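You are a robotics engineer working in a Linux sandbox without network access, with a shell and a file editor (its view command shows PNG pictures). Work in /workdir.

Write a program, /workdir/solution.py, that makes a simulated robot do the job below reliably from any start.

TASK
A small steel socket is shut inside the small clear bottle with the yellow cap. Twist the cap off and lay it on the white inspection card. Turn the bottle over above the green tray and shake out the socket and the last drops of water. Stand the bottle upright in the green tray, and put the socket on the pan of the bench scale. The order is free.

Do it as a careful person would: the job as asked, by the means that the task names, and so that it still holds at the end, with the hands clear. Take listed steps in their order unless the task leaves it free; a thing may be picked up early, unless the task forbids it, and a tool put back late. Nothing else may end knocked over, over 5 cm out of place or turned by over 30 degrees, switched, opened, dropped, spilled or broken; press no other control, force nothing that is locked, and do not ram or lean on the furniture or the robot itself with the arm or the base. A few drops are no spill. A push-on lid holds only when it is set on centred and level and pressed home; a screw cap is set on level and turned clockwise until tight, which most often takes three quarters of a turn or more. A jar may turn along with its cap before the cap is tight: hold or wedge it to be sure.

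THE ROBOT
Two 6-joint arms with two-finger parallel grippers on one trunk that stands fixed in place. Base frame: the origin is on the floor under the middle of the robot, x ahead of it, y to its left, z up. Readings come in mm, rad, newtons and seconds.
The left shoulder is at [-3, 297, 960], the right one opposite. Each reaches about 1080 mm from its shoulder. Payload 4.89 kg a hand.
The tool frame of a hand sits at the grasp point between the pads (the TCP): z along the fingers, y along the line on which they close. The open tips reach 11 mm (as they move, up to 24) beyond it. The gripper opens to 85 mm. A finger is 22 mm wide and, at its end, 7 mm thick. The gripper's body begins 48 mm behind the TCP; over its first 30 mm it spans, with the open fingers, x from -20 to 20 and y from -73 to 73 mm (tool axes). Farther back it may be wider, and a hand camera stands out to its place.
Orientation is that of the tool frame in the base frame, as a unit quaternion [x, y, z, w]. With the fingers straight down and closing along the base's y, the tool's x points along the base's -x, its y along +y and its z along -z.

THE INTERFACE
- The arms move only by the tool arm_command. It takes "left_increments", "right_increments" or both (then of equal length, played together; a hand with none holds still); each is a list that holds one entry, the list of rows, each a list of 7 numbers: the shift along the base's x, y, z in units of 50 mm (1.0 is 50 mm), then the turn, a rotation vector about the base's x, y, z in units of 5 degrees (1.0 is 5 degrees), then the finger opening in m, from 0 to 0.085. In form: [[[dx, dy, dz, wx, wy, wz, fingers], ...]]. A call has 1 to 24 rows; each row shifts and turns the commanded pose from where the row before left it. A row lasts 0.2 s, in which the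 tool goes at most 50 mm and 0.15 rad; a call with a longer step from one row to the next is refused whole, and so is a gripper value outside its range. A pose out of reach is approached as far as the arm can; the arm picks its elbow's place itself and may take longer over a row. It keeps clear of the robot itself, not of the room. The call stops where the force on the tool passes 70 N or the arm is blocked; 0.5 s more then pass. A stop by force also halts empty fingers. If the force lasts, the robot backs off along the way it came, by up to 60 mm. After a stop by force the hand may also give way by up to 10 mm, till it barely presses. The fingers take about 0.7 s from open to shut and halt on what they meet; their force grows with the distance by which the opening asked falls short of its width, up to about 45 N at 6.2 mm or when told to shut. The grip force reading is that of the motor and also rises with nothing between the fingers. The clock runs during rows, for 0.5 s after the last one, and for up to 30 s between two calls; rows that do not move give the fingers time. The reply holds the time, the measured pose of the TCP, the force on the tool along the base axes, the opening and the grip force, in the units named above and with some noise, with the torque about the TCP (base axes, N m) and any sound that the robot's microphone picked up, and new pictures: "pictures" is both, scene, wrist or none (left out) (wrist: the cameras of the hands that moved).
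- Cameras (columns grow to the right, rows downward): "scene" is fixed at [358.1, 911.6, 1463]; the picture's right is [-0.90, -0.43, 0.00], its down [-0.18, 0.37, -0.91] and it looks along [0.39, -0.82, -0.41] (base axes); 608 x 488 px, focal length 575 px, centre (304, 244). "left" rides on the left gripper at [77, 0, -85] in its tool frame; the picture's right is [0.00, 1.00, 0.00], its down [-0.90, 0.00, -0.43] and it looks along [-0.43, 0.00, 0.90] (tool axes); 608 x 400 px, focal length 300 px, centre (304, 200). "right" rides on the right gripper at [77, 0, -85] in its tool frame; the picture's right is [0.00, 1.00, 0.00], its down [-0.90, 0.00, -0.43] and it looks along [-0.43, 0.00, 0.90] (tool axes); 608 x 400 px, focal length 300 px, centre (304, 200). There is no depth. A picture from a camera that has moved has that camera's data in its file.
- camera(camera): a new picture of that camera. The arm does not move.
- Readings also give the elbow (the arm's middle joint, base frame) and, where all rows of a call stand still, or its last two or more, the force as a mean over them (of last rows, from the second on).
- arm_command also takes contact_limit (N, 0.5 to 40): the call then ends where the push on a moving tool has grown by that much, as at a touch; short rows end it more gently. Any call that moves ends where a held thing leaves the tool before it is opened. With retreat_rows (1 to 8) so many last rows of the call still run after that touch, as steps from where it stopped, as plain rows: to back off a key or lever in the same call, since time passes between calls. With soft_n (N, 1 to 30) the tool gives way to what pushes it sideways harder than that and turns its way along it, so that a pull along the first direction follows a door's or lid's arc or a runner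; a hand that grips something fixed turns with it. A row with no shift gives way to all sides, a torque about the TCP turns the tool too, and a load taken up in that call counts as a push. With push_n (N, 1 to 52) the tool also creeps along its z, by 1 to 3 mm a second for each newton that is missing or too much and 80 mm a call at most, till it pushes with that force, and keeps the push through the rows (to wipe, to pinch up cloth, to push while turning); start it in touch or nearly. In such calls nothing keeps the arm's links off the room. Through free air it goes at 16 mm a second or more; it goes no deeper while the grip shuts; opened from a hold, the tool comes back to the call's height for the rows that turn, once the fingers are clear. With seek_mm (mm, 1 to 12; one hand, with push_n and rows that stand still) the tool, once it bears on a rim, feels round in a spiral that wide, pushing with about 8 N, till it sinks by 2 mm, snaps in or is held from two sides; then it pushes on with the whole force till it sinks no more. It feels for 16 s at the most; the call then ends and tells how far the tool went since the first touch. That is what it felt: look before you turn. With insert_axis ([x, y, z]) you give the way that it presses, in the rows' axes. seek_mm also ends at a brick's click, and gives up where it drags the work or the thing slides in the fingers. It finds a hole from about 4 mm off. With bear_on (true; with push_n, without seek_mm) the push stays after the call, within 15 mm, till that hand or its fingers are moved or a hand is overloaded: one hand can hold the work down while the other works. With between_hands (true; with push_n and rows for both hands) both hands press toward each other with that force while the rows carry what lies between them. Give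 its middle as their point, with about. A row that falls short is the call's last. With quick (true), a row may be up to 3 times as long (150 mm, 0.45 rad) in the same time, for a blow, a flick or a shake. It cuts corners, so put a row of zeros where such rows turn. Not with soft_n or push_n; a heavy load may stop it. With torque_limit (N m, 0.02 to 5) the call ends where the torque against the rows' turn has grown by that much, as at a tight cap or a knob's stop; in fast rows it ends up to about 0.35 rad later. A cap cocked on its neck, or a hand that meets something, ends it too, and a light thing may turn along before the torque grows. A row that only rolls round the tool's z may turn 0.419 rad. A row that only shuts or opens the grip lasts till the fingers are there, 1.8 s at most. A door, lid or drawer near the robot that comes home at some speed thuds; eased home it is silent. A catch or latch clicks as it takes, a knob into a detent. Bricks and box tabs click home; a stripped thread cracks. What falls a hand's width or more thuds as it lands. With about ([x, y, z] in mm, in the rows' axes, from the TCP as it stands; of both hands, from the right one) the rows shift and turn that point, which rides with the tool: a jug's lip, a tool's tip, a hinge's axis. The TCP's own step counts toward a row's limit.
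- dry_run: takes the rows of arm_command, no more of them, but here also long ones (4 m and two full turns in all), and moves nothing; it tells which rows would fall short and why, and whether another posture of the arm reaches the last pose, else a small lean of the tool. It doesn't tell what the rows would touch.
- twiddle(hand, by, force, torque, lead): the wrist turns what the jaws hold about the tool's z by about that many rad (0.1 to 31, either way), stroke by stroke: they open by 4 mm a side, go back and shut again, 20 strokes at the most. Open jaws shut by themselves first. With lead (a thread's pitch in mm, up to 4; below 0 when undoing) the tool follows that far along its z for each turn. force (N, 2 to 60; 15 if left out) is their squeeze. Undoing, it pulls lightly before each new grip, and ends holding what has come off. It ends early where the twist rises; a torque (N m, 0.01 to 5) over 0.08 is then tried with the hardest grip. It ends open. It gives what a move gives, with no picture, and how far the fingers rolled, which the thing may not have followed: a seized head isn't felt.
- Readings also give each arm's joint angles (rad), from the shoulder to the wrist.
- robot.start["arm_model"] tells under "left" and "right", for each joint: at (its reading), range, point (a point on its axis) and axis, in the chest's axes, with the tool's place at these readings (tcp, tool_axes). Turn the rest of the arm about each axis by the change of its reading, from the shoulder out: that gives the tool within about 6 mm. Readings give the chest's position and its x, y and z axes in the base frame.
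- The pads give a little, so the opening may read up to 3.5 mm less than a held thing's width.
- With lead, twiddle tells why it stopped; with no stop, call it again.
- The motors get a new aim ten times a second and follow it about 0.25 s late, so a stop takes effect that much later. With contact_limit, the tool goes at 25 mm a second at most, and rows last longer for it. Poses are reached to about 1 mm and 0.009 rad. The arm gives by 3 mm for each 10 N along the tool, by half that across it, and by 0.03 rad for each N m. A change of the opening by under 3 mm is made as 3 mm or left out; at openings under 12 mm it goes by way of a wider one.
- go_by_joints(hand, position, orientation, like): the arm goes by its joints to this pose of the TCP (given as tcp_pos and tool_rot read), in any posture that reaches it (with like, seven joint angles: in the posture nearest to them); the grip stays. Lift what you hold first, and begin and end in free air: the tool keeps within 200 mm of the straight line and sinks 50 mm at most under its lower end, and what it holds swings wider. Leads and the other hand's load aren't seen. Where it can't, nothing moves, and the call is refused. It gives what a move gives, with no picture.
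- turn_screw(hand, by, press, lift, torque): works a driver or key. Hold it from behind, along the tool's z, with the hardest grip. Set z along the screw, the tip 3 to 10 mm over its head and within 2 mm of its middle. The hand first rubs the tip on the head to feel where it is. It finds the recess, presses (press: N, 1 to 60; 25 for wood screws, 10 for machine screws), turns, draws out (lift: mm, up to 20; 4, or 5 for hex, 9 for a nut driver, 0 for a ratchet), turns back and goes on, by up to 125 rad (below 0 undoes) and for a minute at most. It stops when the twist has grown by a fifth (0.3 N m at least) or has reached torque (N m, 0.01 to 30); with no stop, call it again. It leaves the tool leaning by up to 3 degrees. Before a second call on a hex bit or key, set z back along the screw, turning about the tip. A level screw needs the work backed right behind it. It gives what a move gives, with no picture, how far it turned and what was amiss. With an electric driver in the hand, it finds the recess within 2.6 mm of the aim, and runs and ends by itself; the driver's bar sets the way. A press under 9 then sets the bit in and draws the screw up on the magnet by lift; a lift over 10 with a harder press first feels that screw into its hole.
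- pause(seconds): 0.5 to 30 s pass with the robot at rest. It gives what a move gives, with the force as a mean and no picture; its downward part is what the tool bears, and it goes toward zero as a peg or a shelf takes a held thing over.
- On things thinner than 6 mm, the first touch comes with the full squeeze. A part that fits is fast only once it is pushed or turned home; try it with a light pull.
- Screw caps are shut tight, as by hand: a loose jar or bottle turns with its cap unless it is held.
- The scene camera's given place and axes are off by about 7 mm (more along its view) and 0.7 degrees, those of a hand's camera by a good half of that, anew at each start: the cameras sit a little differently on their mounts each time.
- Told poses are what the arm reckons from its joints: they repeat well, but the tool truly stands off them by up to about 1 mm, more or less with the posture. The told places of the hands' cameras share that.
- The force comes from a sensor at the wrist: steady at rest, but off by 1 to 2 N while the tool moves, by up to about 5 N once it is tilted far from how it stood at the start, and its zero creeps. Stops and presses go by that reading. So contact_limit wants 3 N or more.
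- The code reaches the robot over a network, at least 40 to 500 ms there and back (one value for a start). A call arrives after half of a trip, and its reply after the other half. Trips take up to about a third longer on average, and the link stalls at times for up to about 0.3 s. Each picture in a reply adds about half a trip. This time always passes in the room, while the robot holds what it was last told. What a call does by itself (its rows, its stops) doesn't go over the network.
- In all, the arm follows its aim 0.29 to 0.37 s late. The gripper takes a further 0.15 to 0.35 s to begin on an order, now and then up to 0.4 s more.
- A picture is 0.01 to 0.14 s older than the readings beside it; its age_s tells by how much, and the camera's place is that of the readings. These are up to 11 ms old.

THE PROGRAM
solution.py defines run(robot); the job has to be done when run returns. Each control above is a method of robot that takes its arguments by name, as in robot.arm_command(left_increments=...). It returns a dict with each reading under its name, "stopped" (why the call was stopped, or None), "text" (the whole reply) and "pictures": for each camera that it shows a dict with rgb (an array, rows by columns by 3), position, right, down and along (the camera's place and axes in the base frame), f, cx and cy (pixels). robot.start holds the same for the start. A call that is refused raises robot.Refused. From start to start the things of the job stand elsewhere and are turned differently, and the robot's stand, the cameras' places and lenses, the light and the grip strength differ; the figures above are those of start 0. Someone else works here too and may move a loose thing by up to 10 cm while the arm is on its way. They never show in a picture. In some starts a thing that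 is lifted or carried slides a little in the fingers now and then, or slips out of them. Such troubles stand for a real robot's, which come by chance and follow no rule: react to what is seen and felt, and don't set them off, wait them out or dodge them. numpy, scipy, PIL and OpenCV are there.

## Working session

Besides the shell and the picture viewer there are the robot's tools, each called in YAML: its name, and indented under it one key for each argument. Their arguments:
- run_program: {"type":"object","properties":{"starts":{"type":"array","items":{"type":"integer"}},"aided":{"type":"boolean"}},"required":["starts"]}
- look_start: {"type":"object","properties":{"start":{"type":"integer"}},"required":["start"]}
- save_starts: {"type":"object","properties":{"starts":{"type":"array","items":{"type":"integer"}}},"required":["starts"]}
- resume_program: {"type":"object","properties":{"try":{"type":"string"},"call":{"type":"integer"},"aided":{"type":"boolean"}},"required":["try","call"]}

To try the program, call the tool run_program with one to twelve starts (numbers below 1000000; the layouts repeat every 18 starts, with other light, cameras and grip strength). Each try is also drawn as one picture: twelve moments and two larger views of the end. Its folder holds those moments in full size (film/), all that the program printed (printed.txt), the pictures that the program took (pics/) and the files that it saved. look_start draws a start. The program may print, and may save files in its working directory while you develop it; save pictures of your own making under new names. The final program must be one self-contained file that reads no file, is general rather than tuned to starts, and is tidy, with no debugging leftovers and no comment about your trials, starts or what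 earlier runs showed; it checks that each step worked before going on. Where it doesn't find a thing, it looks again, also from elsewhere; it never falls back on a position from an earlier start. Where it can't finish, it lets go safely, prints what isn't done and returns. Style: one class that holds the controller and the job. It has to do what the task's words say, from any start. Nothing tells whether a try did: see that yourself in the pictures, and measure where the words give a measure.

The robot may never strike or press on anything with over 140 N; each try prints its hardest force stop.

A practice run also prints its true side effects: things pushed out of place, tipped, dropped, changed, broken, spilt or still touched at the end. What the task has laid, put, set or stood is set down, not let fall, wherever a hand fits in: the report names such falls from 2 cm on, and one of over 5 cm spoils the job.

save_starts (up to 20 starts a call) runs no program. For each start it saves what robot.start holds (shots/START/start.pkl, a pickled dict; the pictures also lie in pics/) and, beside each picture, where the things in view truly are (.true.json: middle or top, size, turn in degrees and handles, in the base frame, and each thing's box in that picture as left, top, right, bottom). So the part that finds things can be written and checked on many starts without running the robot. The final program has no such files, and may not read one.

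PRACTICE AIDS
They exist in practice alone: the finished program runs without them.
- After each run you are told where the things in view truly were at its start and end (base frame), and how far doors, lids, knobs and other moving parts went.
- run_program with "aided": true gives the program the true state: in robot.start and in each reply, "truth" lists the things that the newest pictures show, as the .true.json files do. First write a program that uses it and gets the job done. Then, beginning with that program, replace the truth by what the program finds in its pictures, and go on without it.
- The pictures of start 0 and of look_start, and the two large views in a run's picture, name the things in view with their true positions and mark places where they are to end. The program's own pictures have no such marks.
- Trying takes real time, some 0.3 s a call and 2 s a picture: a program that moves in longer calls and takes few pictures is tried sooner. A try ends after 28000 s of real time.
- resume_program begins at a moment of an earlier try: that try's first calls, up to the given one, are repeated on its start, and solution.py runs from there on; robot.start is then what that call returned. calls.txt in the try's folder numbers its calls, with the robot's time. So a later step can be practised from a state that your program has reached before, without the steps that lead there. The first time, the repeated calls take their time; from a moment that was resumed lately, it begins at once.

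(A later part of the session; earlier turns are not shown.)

run_program:
  starts: [62,63,64,65,66,67,68,69,70,71,72,73]

```text
start 62: the program ran to its end; ended at 551 s after 361 calls; force stops 0; side effects: none; picture: runs/029_start62/film.png
truly, at the start (base frame, mm): water bottle middle [720.0, -370.0, 986.0], turned 0.0 degrees; card top [707.0, -207.0, 882.0], turned 176.0 degrees; green finished parts tray middle [734.0, 327.0, 896.0], turned 175.0 degrees; green finished parts tray inside top [734.0, 327.0, 884.0], turned 175.0 degrees; 10 mm socket middle [720.0, -370.0, 898.0], turned 0.0 degrees; bench scale pan top [738.0, 40.0, 898.0], turned -90.0 degrees
truly, at the end (base frame, mm): water bottle middle [845.0, 381.0, 990.0], turned 39.0 degrees; card top [707.0, -207.0, 882.0], turned 176.0 degrees; green finished parts tray middle [734.0, 327.0, 896.0], turned 175.0 degrees; green finished parts tray inside top [734.0, 327.0, 884.0], turned 175.0 degrees; 10 mm socket middle [731.0, 39.0, 906.0], turned 179.0 degrees; bench scale pan top [738.0, 40.0, 898.0], turned -90.0 degrees; lid middle [709.0, -206.0, 889.0], turned -180.0 degrees; inspection card middle [707.0, -207.0, 881.0], turned 90.0 degrees; rubber stamp middle [860.0, -180.0, 919.0], turned -80.0 degrees; bench scale tare button middle [634.0, -15.0, 899.0], slid to -0.0 (shut 0.0, open 2.0); turned blank middle [670.0, 560.0, 926.0], turned 0.0 degrees; ink pad middle [888.0, -55.0, 888.0], turned 0.0 degrees; turned blank middle [870.0, 560.0, 926.0], turned 0.0 degrees; bench scale middle [720.0, 40.0, 889.0], turned -90.0 degrees; marker pen middle [980.0, -200.0, 889.0], turned 20.0 degrees; blue blank tray middle [770.0, 620.0, 896.0], turned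 0.0 degrees
truly, parts that move: bench scale tare button slides from 0 (shut) to 2 (open) mm: -0 at the start, -0 to -0 on the way, -0 at the end; socket switch turns from -7 (shut) to 7 (open) degrees: -7 at the start, -7 to -7 on the way, -7 at the end; second socket switch turns from -7 (shut) to 7 (open) degrees: 7 at the start, 7 to 7 on the way, 7 at the end
The job is done.

start 63: the program ran to its end; ended at 340 s after 200 calls; force stops 0; side effects: none; picture: runs/029_start63/film.png
truly, at the start (base frame, mm): water bottle middle [720.0, -420.0, 986.0], turned 0.0 degrees; card top [650.0, -290.0, 882.0], turned -46.0 degrees; green finished parts tray middle [770.0, 270.0, 896.0], turned 0.0 degrees; green finished parts tray inside top [770.0, 270.0, 884.0], turned 0.0 degrees; 10 mm socket middle [720.0, -420.0, 898.0], turned 0.0 degrees; bench scale pan top [738.0, -10.0, 898.0], turned -90.0 degrees; lid middle [720.0, -420.0, 1090.0], turned 0.0 degrees; inspection card middle [650.0, -290.0, 881.0], turned -132.0 degrees
truly, at the end (base frame, mm): water bottle middle [884.0, 341.0, 990.0], turned 48.0 degrees; card top [650.0, -290.0, 882.0], turned -46.0 degrees; green finished parts tray middle [770.0, 270.0, 896.0], turned 0.0 degrees; green finished parts tray inside top [770.0, 270.0, 884.0], turned 0.0 degrees; 10 mm socket middle [736.0, -10.0, 906.0], turned -89.0 degrees; bench scale pan top [738.0, -10.0, 898.0], turned -90.0 degrees; lid middle [650.0, -290.0, 889.0], turned -180.0 degrees; inspection card middle [650.0, -290.0, 881.0], turned -132.0 degrees; rubber stamp middle [860.0, -230.0, 919.0], turned -80.0 degrees; turned blank middle [870.0, 510.0, 926.0], turned 0.0 degrees; bench scale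 tare button middle [634.0, -65.0, 899.0], slid to -0.0 (shut 0.0, open 2.0); turned blank middle [670.0, 510.0, 926.0], turned 0.0 degrees; blue blank tray middle [770.0, 570.0, 896.0], turned 0.0 degrees; bench scale middle [720.0, -10.0, 889.0], turned -90.0 degrees; ink pad middle [888.0, -105.0, 888.0], turned 0.0 degrees; turned blank middle [870.0, 625.0, 926.0], turned 0.0 degrees
truly, parts that move: bench scale tare button slides from 0 (shut) to 2 (open) mm: -0 at the start, -0 to -0 on the way, -0 at the end; socket switch turns from -7 (shut) to 7 (open) degrees: -7 at the start, -7 to -7 on the way, -7 at the end; second socket switch turns from -7 (shut) to 7 (open) degrees: 7 at the start, 7 to 7 on the way, 7 at the end
The job is done.

start 64: the program ran to its end; ended at 361 s after 192 calls; force stops 0; side effects: none; picture: runs/029_start64/film.png
truly, at the start (base frame, mm): water bottle middle [720.0, -370.0, 986.0], turned 0.0 degrees; card top [665.0, -224.0, 882.0], turned -31.0 degrees; green finished parts tray middle [718.0, 269.0, 896.0], turned 0.0 degrees; green finished parts tray inside top [718.0, 269.0, 884.0], turned 0.0 degrees; 10 mm socket middle [720.0, -370.0, 898.0], turned 0.0 degrees; bench scale pan top [738.0, 40.0, 898.0], turned -90.0 degrees; lid middle [720.0, -370.0, 1090.0], turned 0.0 degrees; inspection card middle [665.0, -224.0, 881.0], turned -117.0 degrees
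truly, at the end (base frame, mm): water bottle middle [612.0, 203.0, 990.0], turned 49.0 degrees; card top [665.0, -224.0, 882.0], turned -31.0 degrees; green finished parts tray middle [718.0, 269.0, 896.0], turned 0.0 degrees; green finished parts tray inside top [718.0, 269.0, 884.0], turned 0.0 degrees; 10 mm socket middle [738.0, 40.0, 906.0], turned -90.0 degrees; bench scale pan top [738.0, 40.0, 898.0], turned -90.0 degrees; lid middle [665.0, -225.0, 889.0], turned -180.0 degrees; inspection card middle [665.0, -224.0, 881.0], turned -117.0 degrees; rubber stamp middle [860.0, -180.0, 919.0], turned -80.0 degrees; bench scale tare button middle [634.0, -15.0, 899.0], slid to -0.0 (shut 0.0, open 2.0); bench scale middle [720.0, 40.0, 889.0], turned -90.0 degrees; ink pad middle [888.0, -55.0, 888.0], turned 0.0 degrees; marker pen middle [980.0, -200.0, 889.0], turned 20.0 degrees
truly, parts that move: bench scale tare button slides from 0 (shut) to 2 (open) mm: -0 at the start, -0 to -0 on the way, -0 at the end
The job is done.

start 65: the program ran to its end; ended at 362 s after 213 calls; force stops 0; side effects: none; picture: runs/029_start65/film.png
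truly, at the start (base frame, mm): water bottle middle [770.0, -370.0, 986.0], turned 0.0 degrees; card top [662.0, -382.0, 882.0], turned 3.0 degrees; green finished parts tray middle [780.0, 300.0, 896.0], turned -170.0 degrees; green finished parts tray inside top [780.0, 300.0, 884.0], turned -170.0 degrees; 10 mm socket middle [770.0, -370.0, 898.0], turned 0.0 degrees; bench scale pan top [788.0, 40.0, 898.0], turned -90.0 degrees; lid middle [770.0, -370.0, 1090.0], turned 0.0 degrees
truly, at the end (base frame, mm): water bottle middle [690.0, 216.0, 990.0], turned 57.0 degrees; card top [662.0, -382.0, 882.0], turned 2.0 degrees; green finished parts tray middle [780.0, 300.0, 896.0], turned -170.0 degrees; green finished parts tray inside top [780.0, 300.0, 884.0], turned -170.0 degrees; 10 mm socket middle [790.0, 42.0, 906.0], turned -90.0 degrees; bench scale pan top [788.0, 40.0, 898.0], turned -90.0 degrees; lid middle [662.0, -383.0, 889.0], turned 180.0 degrees; inspection card middle [662.0, -382.0, 881.0], turned -84.0 degrees; bench scale tare button middle [684.0, -15.0, 899.0], slid to -0.0 (shut 0.0, open 2.0); bench scale middle [770.0, 40.0, 889.0], turned -90.0 degrees; rubber stamp middle [910.0, -180.0, 919.0], turned -80.0 degrees
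truly, parts that move: bench scale tare button slides from 0 (shut) to 2 (open) mm: -0 at the start, -0 to -0 on the way, -0 at the end; socket switch turns from -7 (shut) to 7 (open) degrees: -7 at the start, -7 to -7 on the way, -7 at the end; second socket switch turns from -7 (shut) to 7 (open) degrees: 7 at the start, 7 to 7 on the way, 7 at the end
The job is done.

start 66: the program ran to its end; ended at 398 s after 199 calls; force stops 0; side effects: none; picture: runs/029_start66/film.png
truly, at the start (base frame, mm): water bottle middle [720.0, -370.0, 986.0], turned 0.0 degrees; card top [743.0, -142.0, 882.0], turned -53.0 degrees; green finished parts tray middle [712.0, 317.0, 896.0], turned 13.0 degrees; green finished parts tray inside top [712.0, 317.0, 884.0], turned 13.0 degrees; 10 mm socket middle [720.0, -370.0, 898.0], turned 0.0 degrees; bench scale pan top [738.0, 40.0, 898.0], turned -90.0 degrees; lid middle [720.0, -370.0, 1090.0], turned 0.0 degrees; bench scale tare button middle [634.0, -15.0, 899.0], slid to -0.0 (shut 0.0, open 2.0); bench scale middle [720.0, 40.0, 889.0], turned -90.0 degrees
truly, at the end (base frame, mm): water bottle middle [812.0, 406.0, 990.0], turned 62.0 degrees; card top [743.0, -142.0, 882.0], turned -53.0 degrees; green finished parts tray middle [712.0, 317.0, 896.0], turned 13.0 degrees; green finished parts tray inside top [712.0, 317.0, 884.0], turned 13.0 degrees; 10 mm socket middle [740.0, 40.0, 906.0], turned 90.0 degrees; bench scale pan top [738.0, 40.0, 898.0], turned -90.0 degrees; lid middle [744.0, -143.0, 889.0], turned 180.0 degrees; inspection card middle [743.0, -142.0, 881.0], turned -139.0 degrees; rubber stamp middle [860.0, -180.0, 919.0], turned -80.0 degrees; bench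 scale tare button middle [634.0, -15.0, 899.0], slid to -0.0 (shut 0.0, open 2.0); ink pad middle [888.0, -55.0, 888.0], turned 0.0 degrees; bench scale middle [720.0, 40.0, 889.0], turned -90.0 degrees; turned blank middle [670.0, 560.0, 926.0], turned 0.0 degrees; turned blank middle [870.0, 560.0, 926.0], turned 0.0 degrees; marker pen middle [980.0, -200.0, 889.0], turned 20.0 degrees; blue blank tray middle [770.0, 620.0, 896.0], turned 0.0 degrees
truly, parts that move: bench scale tare button slides from 0 (shut) to 2 (open) mm: -0 at the start, -0 to -0 on the way, -0 at the end
The job is done.

start 67: the program ran to its end; ended at 411 s after 199 calls; force stops 0; side effects: none; picture: runs/029_start67/film.png
truly, at the start (base frame, mm): water bottle middle [720.0, -370.0, 986.0], turned 0.0 degrees; card top [722.0, -177.0, 882.0], turned 18.0 degrees; green finished parts tray middle [819.0, 320.0, 896.0], turned -2.0 degrees; green finished parts tray inside top [819.0, 320.0, 884.0], turned -2.0 degrees; 10 mm socket middle [720.0, -370.0, 898.0], turned 0.0 degrees; bench scale pan top [738.0, 40.0, 898.0], turned -90.0 degrees; lid middle [720.0, -370.0, 1090.0], turned 0.0 degrees; inspection card middle [722.0, -177.0, 881.0], turned -68.0 degrees
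truly, at the end (base frame, mm): water bottle middle [937.0, 383.0, 990.0], turned 46.0 degrees; card top [722.0, -177.0, 882.0], turned 18.0 degrees; green finished parts tray middle [819.0, 320.0, 896.0], turned -2.0 degrees; green finished parts tray inside top [819.0, 320.0, 884.0], turned -2.0 degrees; 10 mm socket middle [737.0, 38.0, 906.0], turned -91.0 degrees; bench scale pan top [738.0, 40.0, 898.0], turned -90.0 degrees; lid middle [722.0, -177.0, 889.0], turned -180.0 degrees; inspection card middle [722.0, -177.0, 881.0], turned -68.0 degrees; rubber stamp middle [860.0, -180.0, 919.0], turned -80.0 degrees; bench scale tare button middle [634.0, -15.0, 899.0], slid to -0.0 (shut 0.0, open 2.0); ink pad middle [888.0, -55.0, 888.0], turned 0.0 degrees; turned blank middle [870.0, 560.0, 926.0], turned 0.0 degrees; bench scale middle [720.0, 40.0, 889.0], turned -90.0 degrees; turned blank middle [670.0, 560.0, 926.0], turned 0.0 degrees; marker pen middle [980.0, -200.0, 889.0], turned 20.0 degrees; blue blank tray middle [770.0, 620.0, 896.0], turned 0.0 degrees
truly, parts that move: bench scale tare button slides from 0 (shut) to 2 (open) mm: -0 at the start, -0 to -0 on the way, -0 at the end; second socket switch turns from -7 (shut) to 7 (open) degrees: 7 at the start, 7 to 7 on the way, 7 at the end; socket switch turns from -7 (shut) to 7 (open) degrees: -7 at the start, -7 to -7 on the way, -7 at the end
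The job is done.

start 68: the program ran to its end; ended at 361 s after 198 calls; force stops 0; side effects: none; picture: runs/029_start68/film.png
truly, at the start (base frame, mm): water bottle middle [720.0, -320.0, 986.0], turned 0.0 degrees; card top [691.0, -99.0, 882.0], turned 71.0 degrees; green finished parts tray middle [807.0, 348.0, 896.0], turned -178.0 degrees; green finished parts tray inside top [807.0, 348.0, 884.0], turned -178.0 degrees; 10 mm socket middle [720.0, -320.0, 898.0], turned 0.0 degrees; bench scale pan top [738.0, 90.0, 898.0], turned -90.0 degrees; lid middle [720.0, -320.0, 1090.0], turned 0.0 degrees
truly, at the end (base frame, mm): water bottle middle [922.0, 430.0, 990.0], turned 50.0 degrees; card top [691.0, -99.0, 882.0], turned 71.0 degrees; green finished parts tray middle [807.0, 348.0, 896.0], turned -178.0 degrees; green finished parts tray inside top [807.0, 348.0, 884.0], turned -178.0 degrees; 10 mm socket middle [739.0, 90.0, 912.0], turned 158.0 degrees; bench scale pan top [738.0, 90.0, 898.0], turned -90.0 degrees; lid middle [690.0, -99.0, 889.0], turned -180.0 degrees; inspection card middle [691.0, -99.0, 881.0], turned -15.0 degrees; bench scale tare button middle [634.0, 35.0, 899.0], slid to -0.0 (shut 0.0, open 2.0); rubber stamp middle [860.0, -130.0, 919.0], turned -80.0 degrees; bench scale middle [720.0, 90.0, 889.0], turned -90.0 degrees; turned blank middle [870.0, 610.0, 926.0], turned 0.0 degrees; ink pad middle [888.0, -5.0, 888.0], turned 0.0 degrees; turned blank middle [670.0, 610.0, 926.0], turned 0.0 degrees; blue blank tray middle [770.0, 670.0, 896.0], turned 0.0 degrees; marker pen middle [980.0, -150.0, 889.0], turned 20.0 degrees
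truly, parts that move: bench scale tare button slides from 0 (shut) to 2 (open) mm: -0 at the start, -0 to -0 on the way, -0 at the end; second socket switch turns from -7 (shut) to 7 (open) degrees: 7 at the start, 7 to 7 on the way, 7 at the end; socket switch turns from -7 (shut) to 7 (open) degrees: -7 at the start, -7 to -7 on the way, -7 at the end
The job is done.

start 69: the program ran to its end; ended at 355 s after 212 calls; force stops 0; side effects: none; picture: runs/029_start69/film.png
truly, at the start (base frame, mm): water bottle middle [720.0, -320.0, 986.0], turned 0.0 degrees; card top [710.0, -197.0, 882.0], turned 75.0 degrees; green finished parts tray middle [738.0, 368.0, 896.0], turned 1.0 degrees; green finished parts tray inside top [738.0, 368.0, 884.0], turned 1.0 degrees; 10 mm socket middle [720.0, -320.0, 898.0], turned 0.0 degrees; bench scale pan top [738.0, 90.0, 898.0], turned -90.0 degrees; lid middle [720.0, -320.0, 1090.0], turned 0.0 degrees
truly, at the end (base frame, mm): water bottle middle [631.0, 300.0, 990.0], turned 46.0 degrees; card top [710.0, -197.0, 882.0], turned 75.0 degrees; green finished parts tray middle [738.0, 368.0, 896.0], turned 1.0 degrees; green finished parts tray inside top [738.0, 368.0, 884.0], turned 1.0 degrees; 10 mm socket middle [737.0, 90.0, 906.0], turned -90.0 degrees; bench scale pan top [738.0, 90.0, 898.0], turned -90.0 degrees; lid middle [709.0, -197.0, 889.0], turned 180.0 degrees; inspection card middle [710.0, -197.0, 881.0], turned -11.0 degrees; rubber stamp middle [860.0, -130.0, 919.0], turned -80.0 degrees; bench scale tare button middle [634.0, 35.0, 899.0], slid to -0.0 (shut 0.0, open 2.0); ink pad middle [888.0, -5.0, 888.0], turned 0.0 degrees; marker pen middle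 [980.0, -150.0, 889.0], turned 20.0 degrees; bench scale middle [720.0, 90.0, 889.0], turned -90.0 degrees; turned blank middle [670.0, 610.0, 926.0], turned 0.0 degrees; marker pen middle [1060.0, -190.0, 889.0], turned 50.0 degrees
truly, parts that move: bench scale tare button slides from 0 (shut) to 2 (open) mm: -0 at the start, -0 to -0 on the way, -0 at the end; socket switch turns from -7 (shut) to 7 (open) degrees: -7 at the start, -7 to -7 on the way, -7 at the end; second socket switch turns from -7 (shut) to 7 (open) degrees: 7 at the start, 7 to 7 on the way, 7 at the end
The job is done.

start 70: the program ran to its end; ended at 391 s after 196 calls; force stops 0; side effects: none; picture: runs/029_start70/film.png
truly, at the start (base frame, mm): water bottle middle [770.0, -370.0, 986.0], turned 0.0 degrees; card top [776.0, -255.0, 882.0], turned -81.0 degrees; green finished parts tray middle [820.0, 320.0, 896.0], turned 0.0 degrees; green finished parts tray inside top [820.0, 320.0, 884.0], turned 0.0 degrees; 10 mm socket middle [770.0, -370.0, 898.0], turned 0.0 degrees; bench scale pan top [788.0, 40.0, 898.0], turned -90.0 degrees; lid middle [770.0, -370.0, 1090.0], turned 0.0 degrees
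truly, at the end (base frame, mm): water bottle middle [915.0, 391.0, 990.0], turned 45.0 degrees; card top [776.0, -255.0, 882.0], turned -81.0 degrees; green finished parts tray middle [820.0, 320.0, 896.0], turned 0.0 degrees; green finished parts tray inside top [820.0, 320.0, 884.0], turned 0.0 degrees; 10 mm socket middle [788.0, 39.0, 906.0], turned -90.0 degrees; bench scale pan top [788.0, 40.0, 898.0], turned -90.0 degrees; lid middle [776.0, -255.0, 889.0], turned 180.0 degrees; inspection card middle [776.0, -255.0, 881.0], turned -167.0 degrees; rubber stamp middle [910.0, -180.0, 919.0], turned -80.0 degrees; turned blank middle [920.0, 560.0, 926.0], turned 0.0 degrees; turned blank middle [720.0, 560.0, 926.0], turned 0.0 degrees; ink pad middle [938.0, -55.0, 888.0], turned 0.0 degrees; bench scale tare button middle [684.0, -15.0, 899.0], slid to -0.0 (shut 0.0, open 2.0); marker pen middle [1030.0, -200.0, 889.0], turned 20.0 degrees; blue blank tray middle [820.0, 620.0, 896.0], turned 0.0 degrees; bench scale middle [770.0, 40.0, 889.0], turned -90.0 degrees
truly, parts that move: bench scale tare button slides from 0 (shut) to 2 (open) mm: -0 at the start, -0 to -0 on the way, -0 at the end; socket switch turns from -7 (shut) to 7 (open) degrees: -7 at the start, -7 to -7 on the way, -7 at the end; second socket switch turns from -7 (shut) to 7 (open) degrees: 7 at the start, 7 to 7 on the way, 7 at the end
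The job is done.

start 71: the program ran to its end; ended at 331 s after 196 calls; force stops 0; side effects: none; picture: runs/029_start71/film.png
truly, at the start (base frame, mm): water bottle middle [720.0, -370.0, 986.0], turned 0.0 degrees; card top [597.0, -224.0, 882.0], turned 3.0 degrees; green finished parts tray middle [818.0, 309.0, 896.0], turned -172.0 degrees; green finished parts tray inside top [818.0, 309.0, 884.0], turned -172.0 degrees; 10 mm socket middle [720.0, -370.0, 898.0], turned 0.0 degrees; bench scale pan top [738.0, 40.0, 898.0], turned -90.0 degrees; lid middle [720.0, -370.0, 1090.0], turned 0.0 degrees; inspection card middle [597.0, -224.0, 881.0], turned -83.0 degrees
truly, at the end (base frame, mm): water bottle middle [913.0, 391.0, 990.0], turned 54.0 degrees; card top [597.0, -224.0, 882.0], turned 3.0 degrees; green finished parts tray middle [818.0, 309.0, 896.0], turned -172.0 degrees; green finished parts tray inside top [818.0, 309.0, 884.0], turned -172.0 degrees; 10 mm socket middle [740.0, 40.0, 906.0], turned 90.0 degrees; bench scale pan top [738.0, 40.0, 898.0], turned -90.0 degrees; lid middle [596.0, -223.0, 889.0], turned 180.0 degrees; inspection card middle [597.0, -224.0, 881.0], turned -83.0 degrees; bench scale tare button middle [634.0, -15.0, 899.0], slid to -0.0 (shut 0.0, open 2.0); turned blank middle [870.0, 560.0, 926.0], turned 0.0 degrees; turned blank middle [670.0, 560.0, 926.0], turned 0.0 degrees; rubber stamp middle [860.0, -180.0, 919.0], turned -80.0 degrees; blue blank tray middle [770.0, 620.0, 896.0], turned 0.0 degrees; second socket switch middle [1186.0, 285.0, 1147.0], turned to 7.0 degrees (shut -7.0, open 7.0); bench scale middle [720.0, 40.0, 889.0], turned -90.0 degrees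; turned blank middle [870.0, 675.0, 926.0], turned 0.0 degrees
truly, parts that move: bench scale tare button slides from 0 (shut) to 2 (open) mm: -0 at the start, -0 to -0 on the way, -0 at the end; second socket switch turns from -7 (shut) to 7 (open) degrees: 7 at the start, 7 to 7 on the way, 7 at the end; socket switch turns from -7 (shut) to 7 (open) degrees: -7 at the start, -7 to -7 on the way, -7 at the end
The job is done.

start 72: the program ran to its end; ended at 425 s after 208 calls; force stops 0; side effects: none; picture: runs/029_start72/film.png
truly, at the start (base frame, mm): water bottle middle [720.0, -370.0, 986.0], turned 0.0 degrees; card top [748.0, -140.0, 882.0], turned -83.0 degrees; green finished parts tray middle [770.0, 320.0, 896.0], turned 0.0 degrees; green finished parts tray inside top [770.0, 320.0, 884.0], turned 0.0 degrees; 10 mm socket middle [720.0, -370.0, 898.0], turned 0.0 degrees; bench scale pan top [738.0, 40.0, 898.0], turned -90.0 degrees; bench scale tare button middle [634.0, -15.0, 899.0], slid to -0.0 (shut 0.0, open 2.0)
truly, at the end (base frame, mm): water bottle middle [889.0, 261.0, 990.0], turned 48.0 degrees; card top [748.0, -140.0, 882.0], turned -83.0 degrees; green finished parts tray middle [770.0, 320.0, 896.0], turned 0.0 degrees; green finished parts tray inside top [770.0, 320.0, 884.0], turned 0.0 degrees; 10 mm socket middle [739.0, 38.0, 906.0], turned -89.0 degrees; bench scale pan top [738.0, 40.0, 898.0], turned -90.0 degrees; lid middle [748.0, -140.0, 889.0], turned -180.0 degrees; inspection card middle [748.0, -140.0, 881.0], turned -169.0 degrees; rubber stamp middle [860.0, -180.0, 919.0], turned -80.0 degrees; bench scale tare button middle [634.0, -15.0, 899.0], slid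 to -0.0 (shut 0.0, open 2.0); ink pad middle [888.0, -55.0, 888.0], turned 0.0 degrees; bench scale middle [720.0, 40.0, 889.0], turned -90.0 degrees; marker pen middle [980.0, -200.0, 889.0], turned 20.0 degrees; inspection card middle [1000.0, -20.0, 881.0], turned -97.0 degrees; data sheet middle [1120.0, 140.0, 985.0], its own corners [[1084.0, 213.0, 888.0], [1085.0, 67.0, 888.0], [1156.0, 67.0, 1081.0], [1156.0, 213.0, 1081.0]], 38% lying open; turned blank middle [870.0, 560.0, 926.0], turned 0.0 degrees
truly, parts that move: bench scale tare button slides from 0 (shut) to 2 (open) mm: -0 at the start, -0 to -0 on the way, -0 at the end; socket switch turns from -7 (shut) to 7 (open) degrees: -7 at the start, -7 to -7 on the way, -7 at the end; second socket switch turns from -7 (shut) to 7 (open) degrees: 7 at the start, 7 to 7 on the way, 7 at the end
The job is done.

start 73: the program ran to its end; ended at 341 s after 204 calls; force stops 0; side effects: none; picture: runs/029_start73/film.png
truly, at the start (base frame, mm): water bottle middle [720.0, -370.0, 986.0], turned 0.0 degrees; card top [737.0, -244.0, 882.0], turned -55.0 degrees; green finished parts tray middle [798.0, 296.0, 896.0], turned 168.0 degrees; green finished parts tray inside top [798.0, 296.0, 884.0], turned 168.0 degrees; 10 mm socket middle [720.0, -370.0, 898.0], turned 0.0 degrees; bench scale pan top [738.0, 40.0, 898.0], turned -90.0 degrees
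truly, at the end (base frame, mm): water bottle middle [892.0, 212.0, 990.0], turned 34.0 degrees; card top [737.0, -244.0, 882.0], turned -55.0 degrees; green finished parts tray middle [798.0, 296.0, 896.0], turned 168.0 degrees; green finished parts tray inside top [798.0, 296.0, 884.0], turned 168.0 degrees; 10 mm socket middle [737.0, 38.0, 906.0], turned -91.0 degrees; bench scale pan top [738.0, 40.0, 898.0], turned -90.0 degrees; lid middle [737.0, -244.0, 889.0], turned 180.0 degrees; inspection card middle [737.0, -244.0, 881.0], turned -141.0 degrees; rubber stamp middle [860.0, -180.0, 919.0], turned -80.0 degrees; ink pad middle [888.0, -55.0, 888.0], turned 0.0 degrees; bench scale middle [720.0, 40.0, 889.0], turned -90.0 degrees; bench scale tare button middle [634.0, -15.0, 899.0], slid to -0.0 (shut 0.0, open 2.0); marker pen middle [980.0, -200.0, 889.0], turned 20.0 degrees; data sheet middle [1120.0, 140.0, 985.0], its own corners [[1084.0, 213.0, 888.0], [1085.0, 67.0, 888.0], [1156.0, 67.0, 1081.0], [1156.0, 213.0, 1081.0]], 38% lying open; data sheet stand middle [1120.0, 140.0, 971.0], turned -90.0 degrees; marker pen middle [1060.0, -240.0, 889.0], turned 50.0 degrees
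truly, parts that move: bench scale tare button slides from 0 (shut) to 2 (open) mm: -0 at the start, -0 to -0 on the way, -0 at the end; second socket switch turns from -7 (shut) to 7 (open) degrees: 7 at the start, 7 to 7 on the way, 7 at the end; socket switch turns from -7 (shut) to 7 (open) degrees: -7 at the start, -7 to -7 on the way, -7 at the end
The job is done.
```

```bash
cd /workdir && cmp solution.py dev/final_a.py && echo same && wc -l solution.py && python3 dev/lint.py; grep -n "open(\|imwrite\|truth\|DEV\|pickle" solution.py; ls | head -60
```

```text
same
1106 solution.py
unused local find_dark_on_green green
unused local __init__ chest
unused local draw_out along
unused local draw_out start
unused local sockets between
undefined set()
unused {'run'}
unknown attrs set() unused {'work', '__init__'}
long lines []
__pycache__
dev
pics
runs
shots
solution.py
start0
```

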